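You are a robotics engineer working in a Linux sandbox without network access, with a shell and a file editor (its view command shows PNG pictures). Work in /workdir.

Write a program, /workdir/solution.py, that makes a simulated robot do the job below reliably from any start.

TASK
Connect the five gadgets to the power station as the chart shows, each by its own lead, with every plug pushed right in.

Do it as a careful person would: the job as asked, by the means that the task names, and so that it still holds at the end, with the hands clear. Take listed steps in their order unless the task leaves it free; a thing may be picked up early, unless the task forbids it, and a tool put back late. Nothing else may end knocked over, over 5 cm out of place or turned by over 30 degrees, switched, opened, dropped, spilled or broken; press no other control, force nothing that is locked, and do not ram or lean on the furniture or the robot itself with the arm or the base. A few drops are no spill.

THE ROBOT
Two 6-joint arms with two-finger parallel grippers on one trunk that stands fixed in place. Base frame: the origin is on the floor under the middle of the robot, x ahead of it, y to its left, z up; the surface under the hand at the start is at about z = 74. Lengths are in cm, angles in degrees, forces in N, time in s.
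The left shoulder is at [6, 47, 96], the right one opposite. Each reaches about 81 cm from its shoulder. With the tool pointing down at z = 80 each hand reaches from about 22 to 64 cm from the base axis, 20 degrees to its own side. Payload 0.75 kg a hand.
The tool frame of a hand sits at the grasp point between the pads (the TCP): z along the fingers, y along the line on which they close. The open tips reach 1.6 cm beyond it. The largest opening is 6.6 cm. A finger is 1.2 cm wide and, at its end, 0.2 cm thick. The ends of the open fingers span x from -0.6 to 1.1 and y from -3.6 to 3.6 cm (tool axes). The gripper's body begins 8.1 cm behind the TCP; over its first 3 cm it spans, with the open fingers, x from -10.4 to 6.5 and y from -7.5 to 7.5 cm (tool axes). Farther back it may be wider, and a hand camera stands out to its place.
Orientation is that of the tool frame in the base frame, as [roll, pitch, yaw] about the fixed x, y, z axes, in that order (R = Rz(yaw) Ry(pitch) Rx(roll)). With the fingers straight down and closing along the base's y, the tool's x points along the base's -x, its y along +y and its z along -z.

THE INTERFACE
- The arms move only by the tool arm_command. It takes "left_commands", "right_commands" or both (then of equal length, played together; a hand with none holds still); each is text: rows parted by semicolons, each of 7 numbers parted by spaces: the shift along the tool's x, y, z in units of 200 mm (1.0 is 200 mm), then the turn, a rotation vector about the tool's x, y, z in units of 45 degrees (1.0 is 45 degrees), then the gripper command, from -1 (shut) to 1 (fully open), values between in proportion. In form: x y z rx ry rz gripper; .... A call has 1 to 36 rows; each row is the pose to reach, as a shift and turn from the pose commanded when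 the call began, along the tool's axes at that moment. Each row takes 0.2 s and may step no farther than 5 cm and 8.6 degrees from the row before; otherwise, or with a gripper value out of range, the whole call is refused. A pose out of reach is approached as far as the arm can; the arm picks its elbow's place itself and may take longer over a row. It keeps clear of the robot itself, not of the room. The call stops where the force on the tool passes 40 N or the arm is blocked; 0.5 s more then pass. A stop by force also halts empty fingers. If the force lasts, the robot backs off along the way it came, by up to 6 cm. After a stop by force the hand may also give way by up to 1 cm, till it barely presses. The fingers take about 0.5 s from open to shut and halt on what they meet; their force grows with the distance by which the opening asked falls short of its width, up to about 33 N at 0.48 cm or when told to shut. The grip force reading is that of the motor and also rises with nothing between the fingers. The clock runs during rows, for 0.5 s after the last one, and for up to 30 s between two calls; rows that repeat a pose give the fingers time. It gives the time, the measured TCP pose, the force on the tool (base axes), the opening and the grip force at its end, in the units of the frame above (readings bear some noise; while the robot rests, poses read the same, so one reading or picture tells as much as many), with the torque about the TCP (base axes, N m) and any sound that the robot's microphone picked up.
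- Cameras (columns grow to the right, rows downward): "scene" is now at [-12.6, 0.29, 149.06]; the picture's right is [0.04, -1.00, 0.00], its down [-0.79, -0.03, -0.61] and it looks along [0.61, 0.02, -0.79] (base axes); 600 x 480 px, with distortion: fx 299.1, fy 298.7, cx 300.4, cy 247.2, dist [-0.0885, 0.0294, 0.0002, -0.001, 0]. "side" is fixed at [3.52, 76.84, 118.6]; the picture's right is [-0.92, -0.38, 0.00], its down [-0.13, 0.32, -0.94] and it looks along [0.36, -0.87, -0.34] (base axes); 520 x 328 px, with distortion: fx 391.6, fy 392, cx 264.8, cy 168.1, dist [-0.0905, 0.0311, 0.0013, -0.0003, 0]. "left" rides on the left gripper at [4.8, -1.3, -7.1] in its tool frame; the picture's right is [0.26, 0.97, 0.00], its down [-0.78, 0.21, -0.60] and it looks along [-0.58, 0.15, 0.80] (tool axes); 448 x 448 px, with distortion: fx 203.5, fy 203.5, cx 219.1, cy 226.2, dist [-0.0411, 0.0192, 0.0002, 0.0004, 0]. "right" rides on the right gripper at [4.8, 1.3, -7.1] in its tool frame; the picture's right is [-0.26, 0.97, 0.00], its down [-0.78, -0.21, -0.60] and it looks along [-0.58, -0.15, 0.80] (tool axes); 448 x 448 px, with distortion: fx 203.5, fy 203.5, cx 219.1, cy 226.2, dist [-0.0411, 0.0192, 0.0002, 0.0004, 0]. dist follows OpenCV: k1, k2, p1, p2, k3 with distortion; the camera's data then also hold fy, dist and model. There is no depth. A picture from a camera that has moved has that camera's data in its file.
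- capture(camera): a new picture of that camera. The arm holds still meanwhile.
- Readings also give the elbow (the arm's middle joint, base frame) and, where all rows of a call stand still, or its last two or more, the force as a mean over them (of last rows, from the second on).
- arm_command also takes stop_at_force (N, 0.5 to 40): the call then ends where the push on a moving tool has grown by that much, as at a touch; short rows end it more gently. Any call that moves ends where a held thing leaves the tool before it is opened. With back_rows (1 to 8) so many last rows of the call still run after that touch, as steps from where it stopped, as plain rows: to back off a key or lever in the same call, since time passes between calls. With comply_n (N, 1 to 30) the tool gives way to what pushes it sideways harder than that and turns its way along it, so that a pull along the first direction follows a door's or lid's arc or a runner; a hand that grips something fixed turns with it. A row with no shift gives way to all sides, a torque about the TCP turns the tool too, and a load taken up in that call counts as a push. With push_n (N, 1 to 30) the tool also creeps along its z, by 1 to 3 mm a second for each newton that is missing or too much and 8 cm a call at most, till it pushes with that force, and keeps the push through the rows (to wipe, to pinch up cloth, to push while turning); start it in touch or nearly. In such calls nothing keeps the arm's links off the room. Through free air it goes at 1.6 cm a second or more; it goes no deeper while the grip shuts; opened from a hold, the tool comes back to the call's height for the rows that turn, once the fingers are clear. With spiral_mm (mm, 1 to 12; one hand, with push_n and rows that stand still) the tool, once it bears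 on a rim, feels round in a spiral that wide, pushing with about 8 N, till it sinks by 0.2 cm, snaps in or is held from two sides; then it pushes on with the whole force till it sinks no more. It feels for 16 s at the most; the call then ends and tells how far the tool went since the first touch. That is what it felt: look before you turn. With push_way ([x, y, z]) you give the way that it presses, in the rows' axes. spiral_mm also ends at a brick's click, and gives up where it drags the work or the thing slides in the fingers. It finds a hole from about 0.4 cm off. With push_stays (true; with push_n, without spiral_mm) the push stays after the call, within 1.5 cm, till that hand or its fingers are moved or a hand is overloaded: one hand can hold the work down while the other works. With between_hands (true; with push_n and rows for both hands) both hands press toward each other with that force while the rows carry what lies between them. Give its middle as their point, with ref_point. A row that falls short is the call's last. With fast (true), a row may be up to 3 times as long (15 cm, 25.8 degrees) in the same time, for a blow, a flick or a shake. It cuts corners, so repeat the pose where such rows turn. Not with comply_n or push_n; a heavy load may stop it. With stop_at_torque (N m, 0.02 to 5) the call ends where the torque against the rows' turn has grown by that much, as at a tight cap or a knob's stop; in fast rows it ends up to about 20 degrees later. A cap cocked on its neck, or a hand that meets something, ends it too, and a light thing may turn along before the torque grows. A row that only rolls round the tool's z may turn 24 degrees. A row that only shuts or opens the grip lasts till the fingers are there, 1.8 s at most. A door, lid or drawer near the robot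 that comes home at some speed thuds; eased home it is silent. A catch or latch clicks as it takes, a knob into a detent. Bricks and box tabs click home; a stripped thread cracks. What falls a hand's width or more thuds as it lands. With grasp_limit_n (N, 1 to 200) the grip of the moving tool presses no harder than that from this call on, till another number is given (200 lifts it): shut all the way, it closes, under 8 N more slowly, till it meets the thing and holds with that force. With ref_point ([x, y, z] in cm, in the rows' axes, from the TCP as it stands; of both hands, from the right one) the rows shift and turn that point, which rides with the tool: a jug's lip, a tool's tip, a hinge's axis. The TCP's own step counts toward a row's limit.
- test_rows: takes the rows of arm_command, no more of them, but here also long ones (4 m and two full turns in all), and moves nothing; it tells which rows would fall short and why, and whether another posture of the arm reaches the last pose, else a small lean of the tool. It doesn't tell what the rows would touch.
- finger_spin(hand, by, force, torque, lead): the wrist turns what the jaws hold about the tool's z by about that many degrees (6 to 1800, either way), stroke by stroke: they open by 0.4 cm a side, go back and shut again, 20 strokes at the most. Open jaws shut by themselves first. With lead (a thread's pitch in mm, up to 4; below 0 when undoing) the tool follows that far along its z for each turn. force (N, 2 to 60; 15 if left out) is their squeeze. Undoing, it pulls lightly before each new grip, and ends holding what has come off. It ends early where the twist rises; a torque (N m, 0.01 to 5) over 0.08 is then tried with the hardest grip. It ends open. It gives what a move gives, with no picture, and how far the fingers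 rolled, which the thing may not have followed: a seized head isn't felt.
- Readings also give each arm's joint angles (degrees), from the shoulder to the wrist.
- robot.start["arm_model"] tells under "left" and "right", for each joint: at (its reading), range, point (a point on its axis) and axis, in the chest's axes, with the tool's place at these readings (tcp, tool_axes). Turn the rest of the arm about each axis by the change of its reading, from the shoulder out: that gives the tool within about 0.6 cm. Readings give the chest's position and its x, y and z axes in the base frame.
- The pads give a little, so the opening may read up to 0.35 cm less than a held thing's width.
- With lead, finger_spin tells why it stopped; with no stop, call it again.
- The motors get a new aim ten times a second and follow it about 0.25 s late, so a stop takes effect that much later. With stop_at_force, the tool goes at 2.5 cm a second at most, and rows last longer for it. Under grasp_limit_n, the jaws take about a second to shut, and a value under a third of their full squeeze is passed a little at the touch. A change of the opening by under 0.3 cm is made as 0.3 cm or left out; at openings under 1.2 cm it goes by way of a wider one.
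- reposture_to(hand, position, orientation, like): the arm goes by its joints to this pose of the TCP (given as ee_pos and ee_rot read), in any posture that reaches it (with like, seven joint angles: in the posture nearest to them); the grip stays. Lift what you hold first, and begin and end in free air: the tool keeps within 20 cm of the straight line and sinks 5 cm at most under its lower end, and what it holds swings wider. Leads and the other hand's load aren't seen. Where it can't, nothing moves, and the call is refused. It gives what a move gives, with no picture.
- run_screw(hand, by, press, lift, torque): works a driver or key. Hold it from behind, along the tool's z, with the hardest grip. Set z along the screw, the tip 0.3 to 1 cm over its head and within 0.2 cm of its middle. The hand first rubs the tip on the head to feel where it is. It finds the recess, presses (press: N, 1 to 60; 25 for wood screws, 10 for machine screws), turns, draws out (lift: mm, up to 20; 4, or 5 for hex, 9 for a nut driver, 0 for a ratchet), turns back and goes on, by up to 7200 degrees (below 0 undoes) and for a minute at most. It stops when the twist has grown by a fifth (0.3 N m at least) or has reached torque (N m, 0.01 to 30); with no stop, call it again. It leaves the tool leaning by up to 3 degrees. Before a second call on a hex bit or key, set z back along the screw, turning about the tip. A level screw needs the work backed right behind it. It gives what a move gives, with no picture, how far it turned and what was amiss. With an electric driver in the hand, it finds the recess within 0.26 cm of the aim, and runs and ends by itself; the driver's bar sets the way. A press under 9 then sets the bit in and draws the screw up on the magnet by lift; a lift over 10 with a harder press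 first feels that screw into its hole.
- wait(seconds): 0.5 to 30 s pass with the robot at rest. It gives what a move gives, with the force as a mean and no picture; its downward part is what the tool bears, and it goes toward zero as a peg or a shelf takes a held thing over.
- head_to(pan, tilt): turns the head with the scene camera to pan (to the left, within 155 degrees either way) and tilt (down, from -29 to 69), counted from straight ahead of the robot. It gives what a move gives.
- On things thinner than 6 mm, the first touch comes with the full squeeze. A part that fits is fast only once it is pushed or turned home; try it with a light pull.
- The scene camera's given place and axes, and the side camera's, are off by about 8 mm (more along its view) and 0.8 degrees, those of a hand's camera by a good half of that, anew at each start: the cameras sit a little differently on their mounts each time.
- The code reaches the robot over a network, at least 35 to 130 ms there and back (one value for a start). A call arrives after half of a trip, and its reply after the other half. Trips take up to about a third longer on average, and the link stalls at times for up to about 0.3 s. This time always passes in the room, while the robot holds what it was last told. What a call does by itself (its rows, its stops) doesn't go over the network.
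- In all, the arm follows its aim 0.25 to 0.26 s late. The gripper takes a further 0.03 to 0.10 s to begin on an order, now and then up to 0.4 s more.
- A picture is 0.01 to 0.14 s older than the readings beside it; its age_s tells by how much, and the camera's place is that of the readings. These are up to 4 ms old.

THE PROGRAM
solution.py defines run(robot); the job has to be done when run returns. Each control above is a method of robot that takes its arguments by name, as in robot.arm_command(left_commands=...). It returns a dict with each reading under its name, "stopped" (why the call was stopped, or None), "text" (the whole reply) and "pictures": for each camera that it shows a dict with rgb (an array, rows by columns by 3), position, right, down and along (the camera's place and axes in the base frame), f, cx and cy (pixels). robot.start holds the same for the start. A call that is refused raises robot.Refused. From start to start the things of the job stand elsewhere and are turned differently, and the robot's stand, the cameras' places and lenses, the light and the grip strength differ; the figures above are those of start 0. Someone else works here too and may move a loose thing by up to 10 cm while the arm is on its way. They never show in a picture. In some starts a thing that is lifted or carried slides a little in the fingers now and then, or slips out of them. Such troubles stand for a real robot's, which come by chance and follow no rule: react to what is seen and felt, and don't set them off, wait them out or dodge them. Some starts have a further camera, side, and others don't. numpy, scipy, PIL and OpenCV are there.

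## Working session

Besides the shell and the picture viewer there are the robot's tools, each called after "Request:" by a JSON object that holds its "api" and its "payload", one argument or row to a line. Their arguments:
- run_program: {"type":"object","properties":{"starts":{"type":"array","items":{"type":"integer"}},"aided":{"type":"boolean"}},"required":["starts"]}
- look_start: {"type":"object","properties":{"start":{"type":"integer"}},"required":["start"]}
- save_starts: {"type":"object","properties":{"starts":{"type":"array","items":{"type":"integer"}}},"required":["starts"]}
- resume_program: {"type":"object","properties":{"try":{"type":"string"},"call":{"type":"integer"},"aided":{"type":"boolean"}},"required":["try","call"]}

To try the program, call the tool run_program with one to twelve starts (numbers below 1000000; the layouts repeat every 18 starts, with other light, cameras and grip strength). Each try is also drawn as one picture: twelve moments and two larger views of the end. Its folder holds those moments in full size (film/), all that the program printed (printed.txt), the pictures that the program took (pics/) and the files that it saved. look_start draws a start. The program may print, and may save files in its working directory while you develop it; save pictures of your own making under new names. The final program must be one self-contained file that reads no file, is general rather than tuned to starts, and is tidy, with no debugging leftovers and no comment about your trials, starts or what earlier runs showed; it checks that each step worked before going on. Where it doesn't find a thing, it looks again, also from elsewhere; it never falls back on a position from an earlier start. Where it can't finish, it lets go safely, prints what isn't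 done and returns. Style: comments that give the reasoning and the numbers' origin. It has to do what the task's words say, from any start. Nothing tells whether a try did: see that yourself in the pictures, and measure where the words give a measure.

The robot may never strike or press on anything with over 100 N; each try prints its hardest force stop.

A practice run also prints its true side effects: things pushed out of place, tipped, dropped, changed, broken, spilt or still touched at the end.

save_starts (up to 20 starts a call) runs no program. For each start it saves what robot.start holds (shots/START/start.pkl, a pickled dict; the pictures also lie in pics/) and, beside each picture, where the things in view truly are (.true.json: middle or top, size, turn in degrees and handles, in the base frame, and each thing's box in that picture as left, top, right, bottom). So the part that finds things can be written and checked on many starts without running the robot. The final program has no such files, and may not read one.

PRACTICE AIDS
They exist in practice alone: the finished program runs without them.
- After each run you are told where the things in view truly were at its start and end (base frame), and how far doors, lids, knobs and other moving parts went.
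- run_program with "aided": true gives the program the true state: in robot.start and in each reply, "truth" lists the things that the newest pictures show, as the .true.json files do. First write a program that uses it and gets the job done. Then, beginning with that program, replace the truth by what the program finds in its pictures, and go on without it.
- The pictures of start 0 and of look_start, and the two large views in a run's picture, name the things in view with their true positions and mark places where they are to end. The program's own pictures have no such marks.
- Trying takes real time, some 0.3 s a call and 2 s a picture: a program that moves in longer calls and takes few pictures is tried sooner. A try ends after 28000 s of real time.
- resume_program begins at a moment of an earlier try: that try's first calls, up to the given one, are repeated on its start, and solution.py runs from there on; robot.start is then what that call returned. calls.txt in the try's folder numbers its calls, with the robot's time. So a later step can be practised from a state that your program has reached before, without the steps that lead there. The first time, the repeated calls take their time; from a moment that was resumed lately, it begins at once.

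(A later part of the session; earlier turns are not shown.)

```bash
cd /workdir; cat src/a_geom.py src/b_things.py src/c_view.py
```

```text
"""Connects five gadgets to the power station as the chart shows.

Lengths are in cm, forces in N and angles in degrees, except in rotation vectors.
Unless said otherwise, places are in the frame of the board that carries everything:
origin in the middle of its top, x away from the robot, y to the left, z up.
"""
import contextlib
import itertools

import cv2
import numpy as np
from scipy.optimize import least_squares, linear_sum_assignment
from scipy.spatial.transform import Rotation

X, Y, Z = AXES = np.eye(3)


class Setback(Exception):
    """A step did not work; it can be tried again after a fresh look."""


# ------------------------------------------------------------------ geometry

def unit(v):
    v = np.asarray(v, float)
    return v / np.maximum(np.linalg.norm(v, axis=-1, keepdims=True), 1e-9)


def norm(v):
    return float(np.linalg.norm(v))


def turn(vector):
    return Rotation.from_rotvec(vector).as_matrix()


def about(axis, degrees):
    return turn(axis * np.radians(degrees))


def pose(axes=AXES, place=(0, 0, 0)):
    T = np.eye(4)
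    T[:3, :3], T[:3, 3] = axes, place
    return T


def at(x, y, z):
    return pose(AXES, (x, y, z))


def inv(T):
    return pose(T[:3, :3].T, -T[:3, :3].T @ T[:3, 3])


def apply(T, points):
    return np.asarray(points, float) @ T[:3, :3].T + T[:3, 3]


def moved(T, step):
    """T shifted by step[:3] and turned about its own origin by step[3:]."""
    return pose(turn(step[3:]) @ T[:3, :3], T[:3, 3] + step[:3])


def by(x, y, z):
    """A step that only shifts."""
    return np.array([x, y, z, 0, 0, 0.0])


def step_to(A, B):
    """The step that moves pose A to pose B."""
    return np.r_[B[:3, 3] - A[:3, 3], Rotation.from_matrix(B[:3, :3] @ A[:3, :3].T).as_rotvec()]


def squared_up(axes):
    u, _, v = np.linalg.svd(np.asarray(axes, float))
    return u @ v


def heading(T):
    return float(np.degrees(np.arctan2(T[1, 0], T[0, 0])))


def hand_axes(tilt, yaw=0.0):
    """Fingers down, closing across the heading yaw, their tips tilted towards it."""
    return about(Z, yaw) @ about(Y, -tilt) @ np.diag([-1.0, 1.0, -1.0])


def spread(shift, degrees, lever=(0, 0, 0), axes=AXES):
    """Covariance of a step, from deviations along and about the given axes.

    lever leads from the point about which the thing may turn to its origin.
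    """
    sigma = np.r_[np.broadcast_to(shift, 3), np.radians(np.broadcast_to(degrees, 3))]
    A = np.eye(6)
    A[:3, 3:] = np.cross(AXES, lever).T
    A = A @ np.kron(np.eye(2), axes) * np.maximum(sigma, 1e-4)
    return A @ A.T


# ---------------------------------------------------------------- the things
# All sizes were measured on the kit, by fitting its edges in many pictures at once.

# An edge is sought as a step in a weighted sum of log R, G, B that is larger inside the
# thing than around it. Weights that sum to about zero are blind to shadows.
LIGHT = np.ones(3) / 3
CONTRAST = {
    'blue': (-.7, 0, .7), 'orange': (.9, 0, -.7), 'green': (-1, 1, 0), 'pink': (.4, -1.1, .7),
    'grey': (-.9, 0, .7), 'dark': (-.6, -.2, .2), 'wood': (1, 0, -1), 'glass': (-.6, .1, .6),
    'yellow': (.5, .5, -1), 'black': (-.9, 0, .5), 'purple': (0, -.8, .8),
    'red': (.7, -.9, 0), 'white': (-.3, 0, .9)}

BOARD_HALF = (20.0, 37.0)
BOARD_THICKNESS = 0.9
TABLE_Z = 74.0              # in the base frame, from the robot's description

# The housings stand in cradles that are open to the front: x and y of the middle of the
# front face, (depth, width, height), edge radius, colour, and the plug that they take.
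HOUSINGS = {
    'station': (7.95, 3.0, (11.0, 21.0, 8.45), 0.49, 'dark', 'wide'),
    'speaker': (13.35, 30.55, (5.5, 9.0, 7.52), 0.75, 'blue', 'flat'),
    'clock': (14.35, 20.05, (4.5, 7.78, 7.52), 0.63, 'orange', 'flat'),
    'fan': (12.85, -12.95, (6.0, 6.63, 4.58), 0.69, 'green', 'barrel'),
    'night light': (12.25, -22.45, (6.6, 6.66, 4.69), 0.61, 'pink', 'barrel'),
    'battery': (8.85, -31.95, (10.0, 6.86, 4.08), 0.72, 'grey', 'flat')}
TOPS = {'fan': 10.2, 'night light': 9.2}    # with the head and the dome on them
PORT_PITCH, PORT_Z, SOCKET_Z = 3.8, 3.2, 2.2

LEADS = ('red', 'yellow', 'black', 'white', 'purple')
CORD_LENGTH = 37.5
# A plug's frame: origin in the middle of its body, x towards its nose, y across its width.
BODY_LENGTH, SLEEVE_LENGTH, SLEEVE_RADII = 2.6, 0.9, (0.32, 0.24)
# kind: body (width, height, edge radius), nose (length, width, height, edge radius),
# and the opening that the gripper reads when it holds the body.
PLUGS = {
    'wide': ((1.7, 0.9, 0.3), (0.9, 1.2, 0.45, 0.03), 1.59),
    'flat': ((1.3, 0.8, 0.25), (0.7, 0.83, 0.26, 0.12), 1.19),
    'barrel': ((1.2, 1.2, 0.45), (1.0, 0.55, 0.55, 0.27), 1.08)}

# One finger in the tool frame, y counted outward from its pad; triangulated from the hand's
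# camera at several openings. First its outline as (from, to, inward, samples), then two
# convex hulls that cover it.
FINGER_EDGES = (((0.55, 0.22, 1.28), (1.32, 1.56, -2.2), (-1, -0.3, -0.3), 12),
                ((0.19, 0.17, 1.57), (-0.32, 0.15, 1.56), (0, 1, -1), 3),
                ((-0.66, 0.15, 1.28), (-2.41, 0.56, -4.85), (0, 1, 0), 16))
FINGER_HULLS = (
    np.array([[0.48, 0.15, 1.6], [-0.58, 0.05, 1.6], [0.48, 0, 1.6], [-2.5, 0.55, -5.2],
              [1.55, 1.9, -3.2], [1.9, 0.6, -5.2]]),
    np.array([[1.55, 1.9, -3.2], [1.7, 2.8, -3.6], [1.9, 3.4, -4.3], [2.0, 3.6, -5.2],
              [2.2, 4.6, -8.0], [1.9, 0.5, -5.2], [-2.5, 0.5, -5.2], [-2.5, 0.9, -8.1],
              [1.9, 0.8, -8.1]]))
# The face of the gripper's body that is nearest the fingers, from the robot's description.
PALM = np.array(list(itertools.product(np.linspace(-10.4, 6.5, 7), np.linspace(-7.5, 7.5, 7), [-8.1])))
FINGERTIP = np.array([0, 0, 1.6])
# The corners with which an upright and a tilted finger meet the board, found by touching it.
TOES = np.array([[0, 0, 1.6], [0.9, 0, 1.3]])
WRIST = np.array([0, 0, -20.0])
TRUNK_SHADOW = 22           # the trunk hides the table from the head up to this x in the base frame
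FULL_OPENING = 6.6


def line(a, b, inward, contrast, count):
    """Samples of an edge, one a row: point, direction, inward direction, contrast."""
    a, b = np.asarray(a, float), np.asarray(b, float)
    rest = np.r_[unit(b - a), inward, contrast]
    return np.c_[np.linspace(a, b, count), np.tile(rest, (count, 1))]


def rectangle(middle, u, v, contrast, count):
    """The edges of a flat rectangle with half sides u and v, short of its corners."""
    return np.vstack([line(middle + s * a - 0.6 * b, middle + s * a + 0.6 * b, -s * unit(a),
                           contrast, count) for a, b in ((u, v), (v, u)) for s in (1, -1)])


def outline(middle, size, radius, eye, contrast, spacing=0.45, most=7):
    """The silhouette of a box with rounded edges, as seen from eye."""
    core = np.maximum(np.asarray(size) / 2 - radius, 1e-3)
    edges = []
    for k, sa, sb in itertools.product(range(3), (1, -1), (1, -1)):
        a, b = (k + 1) % 3, (k + 2) % 3
        p = middle + sa * core[a] * AXES[a] + sb * core[b] * AXES[b]
        out = unit((p - eye)[a] * AXES[b] - (p - eye)[b] * AXES[a])
        if out[a] * sa * out[b] * sb >= 0:
            out = out * np.sign(out[a] * sa + out[b] * sb)
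            reach = 0.85 * core[k] * AXES[k]
            count = int(np.clip(2 * core[k] / spacing, 2, most))
            edges.append(line(p + radius * out - reach, p + radius * out + reach, -out,
                              contrast, count))
    return np.vstack(edges)


def corner_arcs(size, radius, eye, contrast, count=16):
    """The parts of that silhouette that run round the box's corners."""
    first = unit(np.cross(eye, X + 0.01 * Y))
    out = np.array([about(unit(eye), 360 * (k + 0.5) / count) @ first for k in range(count)])
    points = np.sign(out) * (np.asarray(size) / 2 - radius) + radius * out
    return np.c_[points, np.cross(unit(eye), out), -out, np.tile(contrast, (count, 1))]


def placed(edges, T):
    R = T[:3, :3].T
    return np.c_[apply(T, edges[:, :3]), edges[:, 3:6] @ R, edges[:, 6:9] @ R, edges[:, 9:]]


def crossings(eye, points, middle, size):
    """Whether each ray from eye through a point meets a box, and if so before the point."""
    ray = points - eye
    ray = np.where(np.abs(ray) < 1e-6, 1e-6, ray)
    a, b = (middle - size / 2 - eye) / ray, (middle + size / 2 - eye) / ray
    enter, leave = np.minimum(a, b).max(1), np.maximum(a, b).min(1)
    meets = (enter < leave) & (enter > 0)
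    return meets, meets & (enter < 0.97)


class Housing:
    """The station or a gadget. Its frame has its origin at the foot of its front face."""

    def __init__(self, name):
        x, y, size, self.radius, self.colour, self.kind = HOUSINGS[name]
        self.name, self.pose, self.size = name, at(x, y, 0), np.array(size)
        self.middle, self.top = self.size * (0.5, 0, 0.5), TOPS.get(name, size[2])

    def mouth(self, port=3):
        """A socket's place. Port 1 is the leftmost; a gadget's one socket is in the middle."""
        return np.array([0, (3 - port) * PORT_PITCH, PORT_Z if self.kind == 'wide' else SOCKET_Z])

    def edges(self, eye):
        edges = [outline(self.middle, self.size, self.radius, eye, CONTRAST[self.colour],
                         most=14 if self.kind == 'wide' else 7)]
        if self.name == 'clock':        # its display
            edges.append(rectangle(5.4 * Z, 3.156 * Y, 1.532 * Z, CONTRAST['glass'], 5))
        if norm(eye) > 50:              # from so far, a socket is no more than a pixel or two
            return np.vstack(edges)
        if self.kind == 'wide':         # each port is a dark hole in a light frame
            for port in range(1, 6):
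                edges += [rectangle(self.mouth(port), 1.305 * Y, 0.853 * Z, 0.7 * LIGHT, 4),
                          rectangle(self.mouth(port), 0.655 * Y, 0.26 * Z, -0.7 * LIGHT, 3)]
        elif self.kind == 'flat':
            edges.append(rectangle(self.mouth(), 0.433 * Y, 0.153 * Z, -0.7 * LIGHT, 3))
        else:
            rim = np.array([about(X, a) @ Y for a in range(0, 360, 30)])
            edges.append(np.c_[self.mouth() + 0.282 * rim, np.cross(rim, X), -rim,
                               np.tile(-0.7 * LIGHT, (len(rim), 1))])
        return np.vstack(edges)


class Kit:
    """The board with the housings on it."""

    def __init__(self):
        self.housings = [Housing(name) for name in HOUSINGS]
        self.station, *self.gadgets = self.housings

    def hides(self, eye, points, margin=-0.45):
        """Which points lie behind a housing, or with a margin above zero, near its outline."""
        hidden = np.zeros(len(points), bool)
        for housing in self.housings:
            local = inv(housing.pose)
            hidden |= crossings(apply(local, eye), apply(local, points), housing.middle,
                                housing.size + 2 * margin)[1 if margin < 0 else 0]
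        return hidden

    def edges(self, eye):
        (dx, dy), wood = BOARD_HALF, CONTRAST['wood']
        edges = [line((-18, s * dy, 0), (12, s * dy, 0), -s * Y, wood, 12) for s in (1, -1)]
        edges.append(line((-dx, -35, 0), (-dx, 35, 0), X, wood, 20))
        edges += [placed(h.edges(apply(inv(h.pose), eye)), h.pose) for h in self.housings]
        edges = np.vstack(edges)
        return edges[~self.hides(eye, edges[:, :3])]

    def clear_of(self, tool, opening):
        """Whether a hand keeps 0.4 cm off every housing."""
        fingers = np.vstack(FINGER_HULLS) + opening / 2 * Y
        hand = np.vstack([PALM, fingers, fingers * (1, -1, 1)])
        for housing in self.housings:
            points = apply(inv(housing.pose) @ tool, hand)
            over = np.all(np.abs(points - housing.middle)[:, :2] < housing.size[:2] / 2 + 0.4, 1)
            if np.any(points[over, 2] < housing.top + 0.4):
                return False
        return True


def finger_edges(opening):
    edges = []
    for mirror in ((1, 1, 1), (1, -1, 1)):
        for a, b, inward, count in FINGER_EDGES:
            a, b = (a + opening / 2 * Y) * mirror, (b + opening / 2 * Y) * mirror
            edges.append(line(a, b, np.multiply(inward, mirror), -LIGHT, count))
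    return np.vstack(edges)


def plug_edges(kind, colour, eye, with_nose=True):
    """A plug's silhouette: body, the cord's tapering sleeve, and the metal nose."""
    (width, height, radius), nose, _ = PLUGS[kind]
    size, contrast = np.array([BODY_LENGTH, width, height]), CONTRAST[colour]
    body = np.vstack([outline(np.zeros(3), size, radius, eye, contrast, spacing=0.2, most=9),
                      corner_arcs(size, radius, eye, contrast)])
    root, end = -BODY_LENGTH / 2 * X, -(BODY_LENGTH / 2 + SLEEVE_LENGTH) * X
    sleeve_box = (root + end) / 2, np.array([SLEEVE_LENGTH, 0.66, 0.66])
    body = body[~crossings(eye, body[:, :3], *sleeve_box)[0]]
    side = unit(np.cross(X, eye))
    rest = [line(root - 0.1 * X + s * SLEEVE_RADII[0] * side, end + s * SLEEVE_RADII[1] * side,
                 -s * side, contrast, 5) for s in (1, -1)]
    middle = (BODY_LENGTH + nose[0]) / 2 * X
    if colour == 'white':       # it makes no edge against its nose
        body = body[~crossings(eye, body[:, :3], middle, np.add(nose[:3], 0.1))[0]]
    if with_nose:
        rest.append(outline(middle, nose[:3], nose[3], eye, CONTRAST['grey'], spacing=0.2))
    rest = np.vstack(rest)
    return np.vstack([body, rest[~crossings(eye, rest[:, :3], np.zeros(3), size + 0.06)[0]]])


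def box_corners(middle, size):
    return middle + np.array(list(itertools.product((-0.5, 0.5), repeat=3))) * size


# ------------------------------------------------------------------ pictures

def sample(image, uv):
    """The image's values at any array of pixel places."""
    uv = np.asarray(uv, np.float32)
    count = uv.size // 2
    table = np.zeros((-(-count // 1024) * 1024, 2), np.float32)
    table[:count] = uv.reshape(-1, 2)
    out = cv2.remap(image, table.reshape(-1, 1024, 2), None, cv2.INTER_LINEAR,
                    borderMode=cv2.BORDER_REPLICATE)
    return out.reshape((-1,) + image.shape[2:])[:count].reshape(uv.shape[:-1] + image.shape[2:])


def camera_pose(picture):
    axes = np.array([picture['right'], picture['down'], picture['along']]).T
    return pose(squared_up(axes), picture['position'])


class Fit:
    """A pose found in a picture, its covariance, and how many edge samples agree with it."""

    def __init__(self, found, cov, agreeing, visible):
        self.pose, self.cov, self.agreeing, self.visible = found, cov, agreeing, visible
        self.share = agreeing / max(visible, 1)


class View:
    """A picture, its camera's pose, and a mask of what the hand hides in it."""

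    def __init__(self, picture):
        self.rgb = np.asarray(picture['rgb'])[:, :, :3]
        self.focal = np.array([picture['f'], picture.get('fy', picture['f'])])
        self.centre = np.array([picture['cx'], picture['cy']])
        self.distortion = np.array(picture.get('dist', np.zeros(5)), float)
        self.given = self.camera = camera_pose(picture)
        # The offset of 20 grey levels keeps the grain of dark parts from making edges.
        self.log = np.log(cv2.GaussianBlur(self.rgb.astype(np.float32), (0, 0), 0.7) + 20)
        self.hidden = np.zeros(self.rgb.shape[:2], np.uint8)

    def project(self, points, limit=9.0):
        """Pixel places of points in the camera's frame."""
        xy = np.clip(points[..., :2] / np.maximum(points[..., 2:], 0.5), -30, 30)
        x, y = xy[..., 0], xy[..., 1]
        k1, k2, p1, p2, k3 = self.distortion
        r2 = np.minimum(x * x + y * y, limit)
        scale = 1 + r2 * (k1 + r2 * (k2 + r2 * k3))
        return np.stack([x * scale + 2 * p1 * x * y + p2 * (r2 + 2 * x * x),
                         y * scale + p1 * (r2 + 2 * y * y) + 2 * p2 * x * y],
                        -1) * self.focal + self.centre

    def pixels(self, points):
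        return self.project(apply(inv(self.camera), points))

    def shows(self, uv):
        inside = np.all((uv > 3) & (uv < np.array(self.hidden.shape[::-1]) - 4), -1)
        return inside & (sample(self.hidden, uv) == 0)

    def hide(self, hull, margin, hidden=1):
        """Masks or unmasks a convex thing, given by its corners in the camera's frame."""
        share = np.linspace(0, 1, 4)[:, None, None, None]
        points = (hull[:, None] + (hull[None] - hull[:, None]) * share).reshape(-1, 3)
        corners = cv2.convexHull(np.round(self.project(points, 1.2)).astype(np.int32))
        cv2.fillConvexPoly(self.hidden, corners, hidden)
        cv2.polylines(self.hidden, [corners], True, hidden, 2 * margin + 1)

    def lay_out(self, model, T):
        """The model's edges at pose T, with their pixel places and inward normals."""
        relative = inv(self.camera) @ T
        edges = model(inv(relative)[:3, 3])
        seen = placed(edges, relative)
        uv = self.project(seen[:, :3])
        along = unit(self.project(seen[:, :3] + 0.02 * seen[:, 3:6]) - uv)
        normal = np.c_[-along[:, 1], along[:, 0]]
        inward = self.project(seen[:, :3] + 0.02 * seen[:, 6:9]) - uv
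        normal *= np.sign(np.sum(normal * inward, 1))[:, None]
        ahead = seen[:, 2] > 2
        return edges[ahead], uv[ahead], normal[ahead]

    def nearest_steps(self, uv, normal, contrast, reach):
        """Offset and height of the best step within reach pixels along each normal."""
        offset = np.arange(-reach - 1.5, reach + 1.6, 0.5)
        strip = sample(self.log, uv[:, None] + offset[None, :, None] * normal[:, None])
        profile = np.einsum('nkc,nc->nk', strip, contrast)
        rise, offset = profile[:, 4:] - profile[:, :-4], offset[2:-2]
        k = 1 + np.argmax((rise * (1 - 0.4 * (offset / reach) ** 2))[:, 1:-1], 1)
        i = np.arange(len(k))
        k = (k + (rise[i, k + 1] > rise[i, k]) * (k < len(offset) - 2)
             - (rise[i, k - 1] > rise[i, k]) * (k > 1))
        a, b, c = rise[i, k - 1], rise[i, k], rise[i, k + 1]
        peak = (b >= a) & (b >= c)
        return offset[k] + 0.25 * (a - c) / np.minimum(a - 2 * b + c, -1e-6) * peak, b * peak

    def fit(self, model, guess, cov, reaches=(4, 3, 2), start=None):
        """Moves a model from its guessed pose onto the picture's edges (a Kalman update).

        Edges are good to about 0.3 pixels, but neighbours err alike, so each counts as 0.7.
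        """
        prior = information = np.linalg.inv(cov)
        step = np.zeros(6) if start is None else step_to(guess, start)
        for reach in reaches:
            edges, uv, normal = self.lay_out(model, moved(guess, step))
            visible = self.shows(uv) if len(uv) else np.zeros(0, bool)
            if visible.sum() < 4:
                return Fit(guess, cov, 0, 0)
            offset, height = self.nearest_steps(uv, normal, edges[:, 9:], reach)
            use = visible & (height > 0.06)
            points, normal = edges[use, :3], normal[use]
            found = uv[use] + offset[use, None] * normal

            def misses(s):
                return np.sum((self.pixels(apply(moved(guess, s), points)) - found) * normal, 1)

            for _ in range(3):
                miss = misses(step)
                J = np.array([(misses(step + 1e-4 * d) - miss) / 1e-4 for d in np.eye(6)]).T
                weight = (np.minimum(height[use] / 0.2, 1) / 0.7) ** 2 / (1 + (4 * miss / reach) ** 2)
                information = prior + J.T @ (J * weight[:, None])
                step = step - np.linalg.solve(information, J.T @ (weight * miss) + prior @ step)
        agreeing = int(np.sum(np.abs(misses(step)) < 0.8))
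        return Fit(moved(guess, step), np.linalg.inv(information), agreeing, int(visible.sum()))

    def search(self, model, guess, cov, tries=4000, keep=4, reaches=(8, 6, 4, 3, 2)):
        """Like fit, for a guess that may be far off: it starts from the best of many poses."""
        edges, uv, normal = self.lay_out(model, guess)
        if len(edges) < 4:
            return Fit(guess, cov, 0, 0)
        steps = np.random.default_rng(0).multivariate_normal(np.zeros(6), cov, tries)
        smooth, scores = cv2.GaussianBlur(self.log, (0, 0), 1.5), []
        arms = edges[:, :3] @ guess[:3, :3].T
        for part in np.array_split(steps, max(tries // 500, 1)):
            points = arms @ turn(part[:, 3:]).transpose(0, 2, 1) + part[:, None, :3]
            uv = self.pixels(points + guess[:3, 3])
            rise = np.sum((sample(smooth, uv + 3 * normal) - sample(smooth, uv - 3 * normal))
                          * edges[:, 9:], -1)
            scores.append(np.sum(np.clip(rise, -0.1, 0.3) * self.shows(uv), 1))
        best = steps[np.argsort(-np.concatenate(scores))[:keep]]
        fits = [self.fit(model, guess, cov, reaches, moved(guess, s)) for s in best]
        return max(fits, key=lambda f: f.agreeing)
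```

```bash
cd /workdir; cat src/d_arm.py src/e_plugs.py
```

```text
# ------------------------------------------------------------------ the arms

JOINTS = [0, 1, 3, 4, 5, 6]     # the third reading is no joint
# Joint stiffness in N m per radian, from how far the tool trails its command under load.
STIFFNESS = np.array([170, 220, 260, 100, 155, 40.0])
# What is fitted for an arm, with its likely size: six joint zero errors (degrees), a shift
# of the shoulder, and a shift of the finger model on the wrist.
ERROR_MEAN = np.r_[np.zeros(9), 0.14, 0, 0.2]
ERROR_SIGMA = np.r_[np.full(6, 3.0), 1.5, 1.5, 1.0, 0.08, 0.08, 0.08]
# Upper arm and forearm add up to 60.6 cm; a nearly straight arm steers poorly.
LONGEST_REACH = 58.5
CARRY_HEIGHT = 7.5              # of the TCP: the fingertips then pass over plugs that are in
TILTS = np.arange(0, 38)        # beyond these, the hand's camera would come near the board


class Arm:
    """One arm, with the calibration that turns its readings into true poses."""

    def __init__(self, job, side):
        start = job.robot.start
        self.job, self.side, self.sign = job, side, 1 if side == 'left' else -1
        self.model = start['arm_model'][side]
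        self.chest = pose(squared_up(np.array(start['chest axes']).T), start['chest position'])
        self.shoulder = apply(self.chest, self.model['point'][1])
        self.errors = ERROR_MEAN.copy()
        self.take_readings(start)
        self.command, self.opening = self.reading, FULL_OPENING
        self.given_mount = self.mount = inv(self.reading) @ camera_pose(start['pictures'][side])
        self.parked = False
        self.plug = self.held = None    # what it holds, and that plug's pose in the tool's frame

    def take_readings(self, reply):
        def read(name):
            return np.array(reply[f'{self.side}_{name}'], float)

        axes = Rotation.from_euler('xyz', read('ee_rot'), degrees=True).as_matrix()
        self.reading = pose(axes, read('ee_pos'))
        self.angles = read('joint angles')[JOINTS]
        self.force = read('wrist_force')
        self.gap = float(read('finger_gap'))

    # -- kinematics, in the base frame

    def chain(self, angles):
        """The tool's pose, and each joint's axis and a point on it."""
        T, axes, points = self.chest, [], []
        for k, angle in zip(JOINTS, angles):
            axis, point = unit(self.model['axis'][k]), np.array(self.model['point'][k])
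            axes.append(T[:3, :3] @ axis)
            points.append(apply(T, point))
            R = about(axis, angle - self.model['at'][k])
            T = T @ pose(R, point - R @ point)
        tool = pose(squared_up(np.array(self.model['tool_axes']).T), self.model['tcp'])
        return T @ tool, np.array(axes), np.array(points)

    def angles_for(self, target):
        angles, scale = self.angles.copy(), np.array([1, 1, 1, 20, 20, 20])
        for _ in range(25):
            T, axes, points = self.chain(angles)
            J = np.radians(np.c_[np.cross(axes, T[:3, 3] - points), axes] * scale).T
            change = np.linalg.solve(J.T @ J + 1e-4 * np.eye(6), J.T @ (step_to(T, target) * scale))
            angles += change / max(1, norm(change) / 20)
            if norm(change) < 0.05:
                break
        return angles

    def correction(self, angles, errors):
        return at(*errors[6:9]) @ self.chain(angles + errors[:6])[0] @ inv(self.chain(angles)[0])

    def truly(self, reading, angles, errors=None):
        errors = self.errors if errors is None else errors
        return self.correction(angles, errors) @ reading @ at(*errors[9:])

    def give(self, point, force):
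        """The step by which a command has to lead for the arm to press so at a tool point."""
        T, axes, points = self.chain(self.angles)
        levers = np.cross(axes, apply(T, point) - points) / 100
        R = self.job.board[:3, :3]
        bend = levers @ (R @ force) / STIFFNESS
        return np.r_[bend @ np.cross(axes, T[:3, 3] - points) @ R, bend @ axes @ R]

    # -- poses in the board's frame

    def tool(self):
        return inv(self.job.board) @ self.truly(self.reading, self.angles)

    def reading_for(self, target):
        wanted = reading = self.job.board @ target @ at(*-self.errors[9:])
        for _ in range(2):
            reading = inv(self.correction(self.angles_for(reading), self.errors)) @ wanted
        return reading

    def to_shoulder(self, wrists):
        return apply(inv(self.job.board), self.shoulder + self.errors[6:9]) - wrists

    def within_reach(self, target, reach=LONGEST_REACH - 2):
        """The target, drawn level towards the shoulder as far as it has to be."""
        way = self.to_shoulder(apply(target, WRIST))
        return at(*max(norm(way) - reach, 0) * unit(way * (1, 1, 0))) @ target

    def strain(self, places, margin=0.0):
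        """The cost of having the fingertips at each place (x, y, z, yaw) with each of TILTS.

        Tilting draws the wrist back and so adds reach, but the pads then cover less of a plug.
        """
        x, y, z, yaw = np.moveaxis(np.asarray(places, float)[..., None], -2, 0)
        length, yaw, tilt = norm(FINGERTIP - WRIST), np.radians(yaw), np.radians(TILTS)
        back = length * np.sin(tilt)
        wrists = np.stack([x - back * np.cos(yaw), y - back * np.sin(yaw),
                           z + length * np.cos(tilt)], -1)
        out = -self.to_shoulder(wrists)
        spare = LONGEST_REACH - margin - np.linalg.norm(out, axis=-1)
        # The last joint ends at 175 degrees; tilting adds up to 25 to this estimate of it.
        twist = np.degrees(np.abs(yaw - np.arctan2(out[..., 1], out[..., 0])))
        cost = np.abs(TILTS - 15) / 15 + np.maximum(3 - spare, 0) ** 2 / 4
        return np.where((spare < 0) | (twist > 150) | (np.abs(yaw) > 3), np.inf, cost)

    # -- moving

    def send(self, commands, opening=None, pace=3.0, rest=1, **options):
        """Plays a path of commanded poses. Tells whether it ran to its end."""
        self.opening = self.opening if opening is None else opening
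        grip = np.clip(2 * self.opening / FULL_OPENING - 1, -1, 1)
        path, last = [], self.command
        for command in commands:
            step = step_to(last, command)
            count = int(max(norm(step[:3]) / pace, np.degrees(norm(step[3:])) / 7)) + 1
            path += [moved(last, step * (k + 1) / count) for k in range(count)]
            last = command
        path += [last] * rest
        self.parked = False
        for first in range(0, len(path), 36):
            part = path[first:first + 36]
            rows = [step_to(np.eye(4), inv(self.command) @ T) for T in part]
            text = ';'.join(' '.join(f'{v:.5f}' for v in (*r[:3] / 20, *r[3:] * 4 / np.pi, grip))
                            for r in rows)
            reply = self.job.call('arm_command', **{f'{self.side}_commands': text}, **options)
            self.take_readings(reply)
            self.command = part[-1]
            if reply['stopped'] or 'out of reach' in reply['text']:
                short = step_to(self.reading, self.command)
                self.command = self.reading     # the robot goes on from where the tool got to
                if reply['stopped'] or norm(short[:3]) > 3 or norm(short[3:]) > 0.1:
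                    return False
        return True

    def move(self, *targets, **how):
        """Goes through true poses in free air; the tool may come to rest 1 cm off."""
        if not self.send([self.reading_for(T) for T in targets], **how):
            raise Setback(f'the {self.side} arm was stopped on its way')

    def stepped(self, command, step):
        """A command with a step added that is given in the board's axes."""
        R = self.job.board[:3, :3]
        return moved(command, np.r_[R @ step[:3], R @ step[3:]])

    def shift(self, step, **how):
        return self.send([self.stepped(self.command, step)], **how)

    def nudge(self, target, gain=1.0, **how):
        """Moves on by what is still missing, which takes out sag and friction."""
        if not self.shift(step_to(self.tool(), target) * gain, **how):
            raise Setback(f'the {self.side} arm met something')
        self.job.note('nudge', step_to(self.tool(), target) * (1, 1, 1, 57, 57, 57))

    def reach(self, target, within=0.15):
        for _ in range(6):
            self.nudge(target)
            if norm(step_to(self.tool(), target)[:3]) < within:
                break

    def toe_height(self):
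        return apply(self.tool(), TOES)[:, 2].min()

    def set_opening(self, opening, **options):
        self.send([], opening, rest=3, **options)

    def touch_down(self):
        """Presses the fingertips on the board with 9 N. Returns the height that this reads as."""
        down = by(0, 0, -max(self.toe_height(), 0.3)) + self.give(FINGERTIP, -9 * Z)
        if not self.shift(down, pace=0.4, rest=3):
            raise Setback(f'the {self.side} hand met something on the board')
        return self.toe_height()

    def raised(self, tool):
        return self.within_reach(at(0, 0, max(CARRY_HEIGHT - tool[2, 3], 0)) @ tool, LONGEST_REACH)

    def park(self):
        """Out to its own side, clear of the other arm and of the head's view."""
        if not self.parked:
            if self.job.board is not None and self.tool()[2, 3] < CARRY_HEIGHT - 1:
                self.send([self.reading_for(self.raised(self.tool()))])
            self.parked = self.send([pose(hand_axes(0), (28, 40 * self.sign, 98))], FULL_OPENING, pace=4)

    # -- seeing

    def look(self):
        view = self.job.picture(self.side)
        view.reading, view.angles, view.gap = view.given @ inv(self.given_mount), self.angles, self.gap
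        self.place_view(view)
        return view

    def place_view(self, view):
        view.tool = inv(self.job.board) @ self.truly(view.reading, view.angles)
        view.camera = view.tool @ self.mount
        self.hide_fingers(view, (1, -1))

    def hide_fingers(self, view, sides):
        view.hidden[:] = 0
        for hull, side in itertools.product(FINGER_HULLS, sides):
            view.hide(apply(inv(self.mount), (hull + view.gap / 2 * Y) * (1, side, 1)), 2)

    def fit_mount(self, views):
        """Finds the camera's true place on the hand from the outline of the fingers."""
        fingers, cov = np.eye(4), spread(0.55, 0.35, lever=-self.given_mount[:3, 3])
        for k, view in enumerate(views):
            view.camera = self.given_mount
            view.hidden[:] = 0
            model = lambda eye, gap=view.gap: finger_edges(gap)
            found = view.fit(model, fingers, cov) if k else view.search(model, fingers, cov, 12000)
            if found.share < 0.6:
                return False
            fingers, cov = found.pose, found.cov
        self.mount = inv(fingers) @ self.given_mount
        return True

    def fit_errors(self, views):
        """Fits the errors to the cameras' poses that the board's edges gave.

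        Returns each view's misfit in units of what the model leaves, 0.08 cm and 0.3 degrees.
        """
        scale = np.r_[np.full(3, 1 / 0.08), np.full(3, 1 / np.radians(0.3))]

        def misfits(errors):
            return np.array([step_to(self.truly(v.reading, v.angles, errors) @ self.mount,
                                     self.job.board @ v.measured) * scale for v in views])

        def residuals(errors):
            miss = misfits(errors)
            size = np.linalg.norm(miss, axis=1, keepdims=True)
            soft = miss / (1 + (size / 3) ** 2) ** 0.3      # one wrong view must not rule
            return np.r_[soft.ravel(), (errors - ERROR_MEAN) / ERROR_SIGMA]

        self.errors = least_squares(residuals, self.errors, x_scale=ERROR_SIGMA, max_nfev=20).x
        return np.linalg.norm(misfits(self.errors), axis=1)


# ------------------------------------------------------------- finding plugs

# (log R/G, log B/G) of each lead less that of the board's wood. Taken against the wood,
# these hardly change with the light or a camera's colour cast.
HUES = {'red': (0.87, 0.27), 'yellow': (-0.01, -0.9), 'purple': (0.16, 1.08),
        'black': (-0.2, 0.39), 'white': (-0.2, 0.39)}


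def ramp(value, zero, one):
    return np.clip((value - zero) / (one - zero), 0, 1)


def on_board(points, margin=0.0):
    return np.all(np.abs(points[..., :2]) < np.array(BOARD_HALF) - margin, -1)


class Colours:
    """How much each pixel of a view looks like each lead, from 0 to 1."""

    def __init__(self, view, kit):
        self.view = view
        height, width = view.hidden.shape
        uv = np.stack(np.meshgrid(np.arange(width), np.arange(height)), -1).astype(np.float32)
        lens = np.array([[view.focal[0], 0, view.centre[0]], [0, view.focal[1], view.centre[1]],
                         [0, 0, 1]])
        xy = cv2.undistortPoints(uv.reshape(-1, 1, 2), lens, view.distortion).reshape(-1, 2)
        rays, eye = np.c_[xy, np.ones(len(xy))] @ view.camera[:3, :3].T, view.camera[:3, 3]
        ground = eye + rays * (eye[2] / np.maximum(-rays[:, 2:], 1e-3))
        free = (on_board(ground, -14) & (ground[:, 0] < 13) & ~kit.hides(eye, ground, 0.4)
                & (view.hidden.ravel() == 0))
        self.ground, self.free = ground.reshape(height, width, 3), free.reshape(height, width)
        wood = self.free & on_board(self.ground, 0.3)
        log = np.log(cv2.GaussianBlur(view.rgb.astype(np.float32), (0, 0), 0.7) + 6)
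        hue = log[..., ::2] - log[..., 1:2]
        self.hue = hue - (np.median(hue[wood], 0) if wood.sum() > 500 else (0.22, -0.4))
        # Black and white differ in brightness alone: against their surroundings, black is
        # about 1.1 darker in log G and white 0.35 brighter. The grey table has their hue.
        grey = np.clip(40 * log[..., 1], 0, 255).astype(np.uint8)
        window = 2 * int(np.clip(2.5 * view.focal[0] / eye[2], 8, 50)) + 1
        grey[~self.free] = np.median(grey[self.free]) if self.free.any() else 0
        self.lighter = log[..., 1] - cv2.medianBlur(grey, window) / 40
        self.wood, self.maps = wood, {}

    def of(self, colour):
        if colour not in self.maps:
            hue = np.array(HUES[colour], np.float32)
            share = self.hue @ hue / (hue @ hue)
            aside = np.linalg.norm(self.hue - np.clip(share, -0.5, 2)[..., None] * hue, axis=-1)
            likeness = ramp(share, 0.2, 0.75)
            if colour == 'black':       # its sides mirror the wood, but are darker than shadows
                likeness = ramp(np.minimum(share, 1) - 0.8 * self.lighter, 0.6, 1.1)
                likeness *= ramp(self.lighter + 0.2 * ~self.wood, -0.2, -0.45)
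            elif colour == 'white':
                likeness *= ramp(self.lighter - 0.45 * ~self.wood, -0.4, -0.2)
                # Where purple blurs into wood, the mixture is grey too.
                likeness *= ramp(cv2.dilate(self.hue[..., 1], np.ones((5, 5))), 0.7, 0.55)
            likeness *= ramp(aside / np.maximum(share, 1), 0.32, 0.16)
            self.maps[colour] = (likeness * self.free).astype(np.float32)
        return self.maps[colour]

    def from_above(self, image, middle, half, per_cm, height=0.5):
        """The image laid onto a level plane, and the place of each of its cells."""
        steps = np.arange(-half, half + 1e-6, 1 / per_cm)
        cells = np.stack(np.meshgrid(middle[0] + steps, middle[1] + steps, [height],
                                     indexing='ij'), -1)[:, :, 0]
        ahead = apply(inv(self.view.camera), cells)[..., 2] > 2
        uv = self.view.pixels(cells)
        return sample(image, uv) * (ahead & self.view.shows(uv)), cells

    def all_but(self, colour):
        return np.max([self.of(other) for other in LEADS if other != colour], 0)


def lying(kind, x, y, yaw, on_edge=False):
    width, height, _ = PLUGS[kind][0]
    return pose(about(Z, yaw) @ about(X, 90 * on_edge), (x, y, (width if on_edge else height) / 2))


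def likeness(colours, colour, kind, T, shifts=np.zeros((1, 3))):
    """How well a plug at T, shifted by each of shifts, matches: colour inside, none outside."""
    view, image = colours.view, colours.of(colour)
    eye = apply(inv(T), view.camera[:3, 3])
    edges = placed(plug_edges(kind, colour, eye, False), T)
    gap = max(0.13, 1.1 * norm(eye) / view.focal[0])        # just over a pixel
    cord = apply(T, np.outer([-1.6, -2.0, -2.4, -2.8], X))
    core = apply(T, np.outer([-0.8, -0.3, 0.3, 0.8], X))

    def mean(points):
        return sample(image, view.pixels(points + shifts[:, None])).mean(1)

    border = mean(edges[:, :3] + gap * edges[:, 6:9]) - mean(edges[:, :3] - gap * edges[:, 6:9])
    return 0.7 * border + 0.15 * mean(cord) + 0.15 * mean(core)


class Sighting:
    def __init__(self, kind, found, score):
        self.kind, self.pose, self.score = kind, found, score


def lying_spread(T, shift, yaw):
    """A plug lies flat, give or take a cord under it."""
    return spread((shift, shift, 0.06), (4, 2, yaw), axes=about(Z, heading(T)))


def sight(colours, colour, kind, on_edge, T):
    """Fits a plug that lies about at T, and scores it from 0 to 1."""
    view = colours.view
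    reach = max(0.25 * view.focal[0] / norm((T - view.camera)[:3, 3]), 2)
    found = view.fit(lambda eye: plug_edges(kind, colour, eye), T, lying_spread(T, 0.3, 10), (reach, 2, 2))
    score = 0.7 * likeness(colours, colour, kind, found.pose)[0] + 0.3 * found.share
    # Plugs are rarely on edge; shadows on the grey table can pass for black or white.
    score -= 0.05 * on_edge + 0.2 * (colour in ('black', 'white') and not on_board(T[:3, 3]))
    return Sighting(kind, found.pose, score)


def spot_plugs(colours, colour, kinds, middle, half):
    """For each thick patch of the colour within half of middle, what it may be, best first."""
    view, per_cm = colours.view, 10
    above, cells = colours.from_above(colours.of(colour), middle, half, per_cm)
    patch = (cv2.GaussianBlur(above, (0, 0), 1) > 0.45).astype(np.uint8)
    thickness = cv2.GaussianBlur(cv2.distanceTransform(patch, cv2.DIST_L2, 5), (0, 0), 2) / per_cm
    # What is much thicker than a plug is the table, the floor or the robot's trunk.
    thickness *= cv2.distanceTransform((thickness < 1.3).astype(np.uint8), cv2.DIST_L2, 5) > 3 * per_cm
    thickness *= thickness > 0.28       # a cord is 0.175 to either side, a plug at least 0.4
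    thickness += (thickness > 0) & on_board(cells)      # these are tried first
    patches = []
    for _ in range(6):
        k = np.unravel_index(np.argmax(thickness), thickness.shape)
        if not thickness[k]:
            break
        place = cells[k]
        thickness[np.linalg.norm(cells - place, axis=-1) < 1.4] = 0
        grid = np.arange(-1, 1.01, 0.167)
        shifts = np.array(list(itertools.product(grid, grid, [0])))
        turned = [(likeness(colours, colour, kinds[0], lying(kinds[0], *place[:2], yaw), shifts)
                   .max(), yaw) for yaw in range(-180, 180, 15)]
        sightings = []
        for kind, on_edge in itertools.product(kinds, (False, True)):
            if on_edge and kind == 'barrel':
                continue
            tried = []
            for _, yaw in sorted(turned, reverse=True)[:4]:
                T = lying(kind, *place[:2], yaw, on_edge)
                scores = likeness(colours, colour, kind, T, shifts)
                tried.append((scores.max(), at(*shifts[np.argmax(scores)]) @ T))
            T = max(tried, key=lambda t: t[0])[1]
            ways = [sight(colours, colour, kind, on_edge, pose(about(Z, back) @ T[:3, :3], T[:3, 3]))
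                    for back in (0, 180)]
            sightings.append(max(ways, key=lambda s: s.score))
        patches.append(sorted(sightings, key=lambda s: -s.score))
    patches.sort(key=lambda p: -p[0].score)
    return [p for k, p in enumerate(patches)
            if all(norm(p[0].pose[:3, 3] - q[0].pose[:3, 3]) > 1 for q in patches[:k])]




def match(plugs, patches, least, doubt):
    """Pairs a lead's plugs with patches: each plug with its sighting, if it has one.

    The kinds look much alike, so a sighting may score by doubt less than its patch's best.
    One that is 10 cm or more from the plug's last place loses as much.
    """
    best = [[next(s for s in patch if s.kind == plug.kind) for patch in patches] for plug in plugs]
    gain = np.zeros((len(plugs), len(patches)))
    for i, k in np.ndindex(*gain.shape):
        seen, last = best[i][k], plugs[i].pose
        far = 0 if last is None else min(norm((seen.pose - last)[:2, 3]) / 10, 1)
        if seen.score > max(least + far * doubt / 2, patches[k][0].score - doubt):
            gain[i, k] = seen.score - far * doubt
    return [(plugs[i], best[i][k]) for i, k in zip(*linear_sum_assignment(-gain)) if gain[i, k]]



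def room_map(view, kit, per_cm=4):
    """A function that tells how far places on the board are from cords, plugs and edges.

    From the head a cord is one pixel wide and too pale for its hue to tell, so anything counts
    that stands out from its surroundings by more than the wood's grain does.
    """
    around = np.log(cv2.medianBlur(np.ascontiguousarray(view.rgb), 7).astype(np.float32) + 20)
    change = view.log - cv2.GaussianBlur(around, (0, 0), 0.7)
    marks = np.linalg.norm(change - 0.82 * change.mean(2, keepdims=True), axis=2)
    xs, ys = (np.arange(-half, half, 1 / per_cm) for half in BOARD_HALF)
    cells = np.stack(np.meshgrid(xs, ys, [0.3], indexing='ij'), -1)[:, :, 0]
    uv = view.pixels(cells)
    busy = ((sample(marks, uv) > 0.045) & on_board(cells, 2)) | ~view.shows(uv)
    busy |= kit.hides(view.camera[:3, 3], cells.reshape(-1, 3), 0).reshape(busy.shape)
    room = cv2.distanceTransform((~busy).astype(np.uint8), cv2.DIST_L2, 5) / per_cm
    return lambda points: sample(room, (points[..., ::-1] + BOARD_HALF[::-1]) * per_cm)
```

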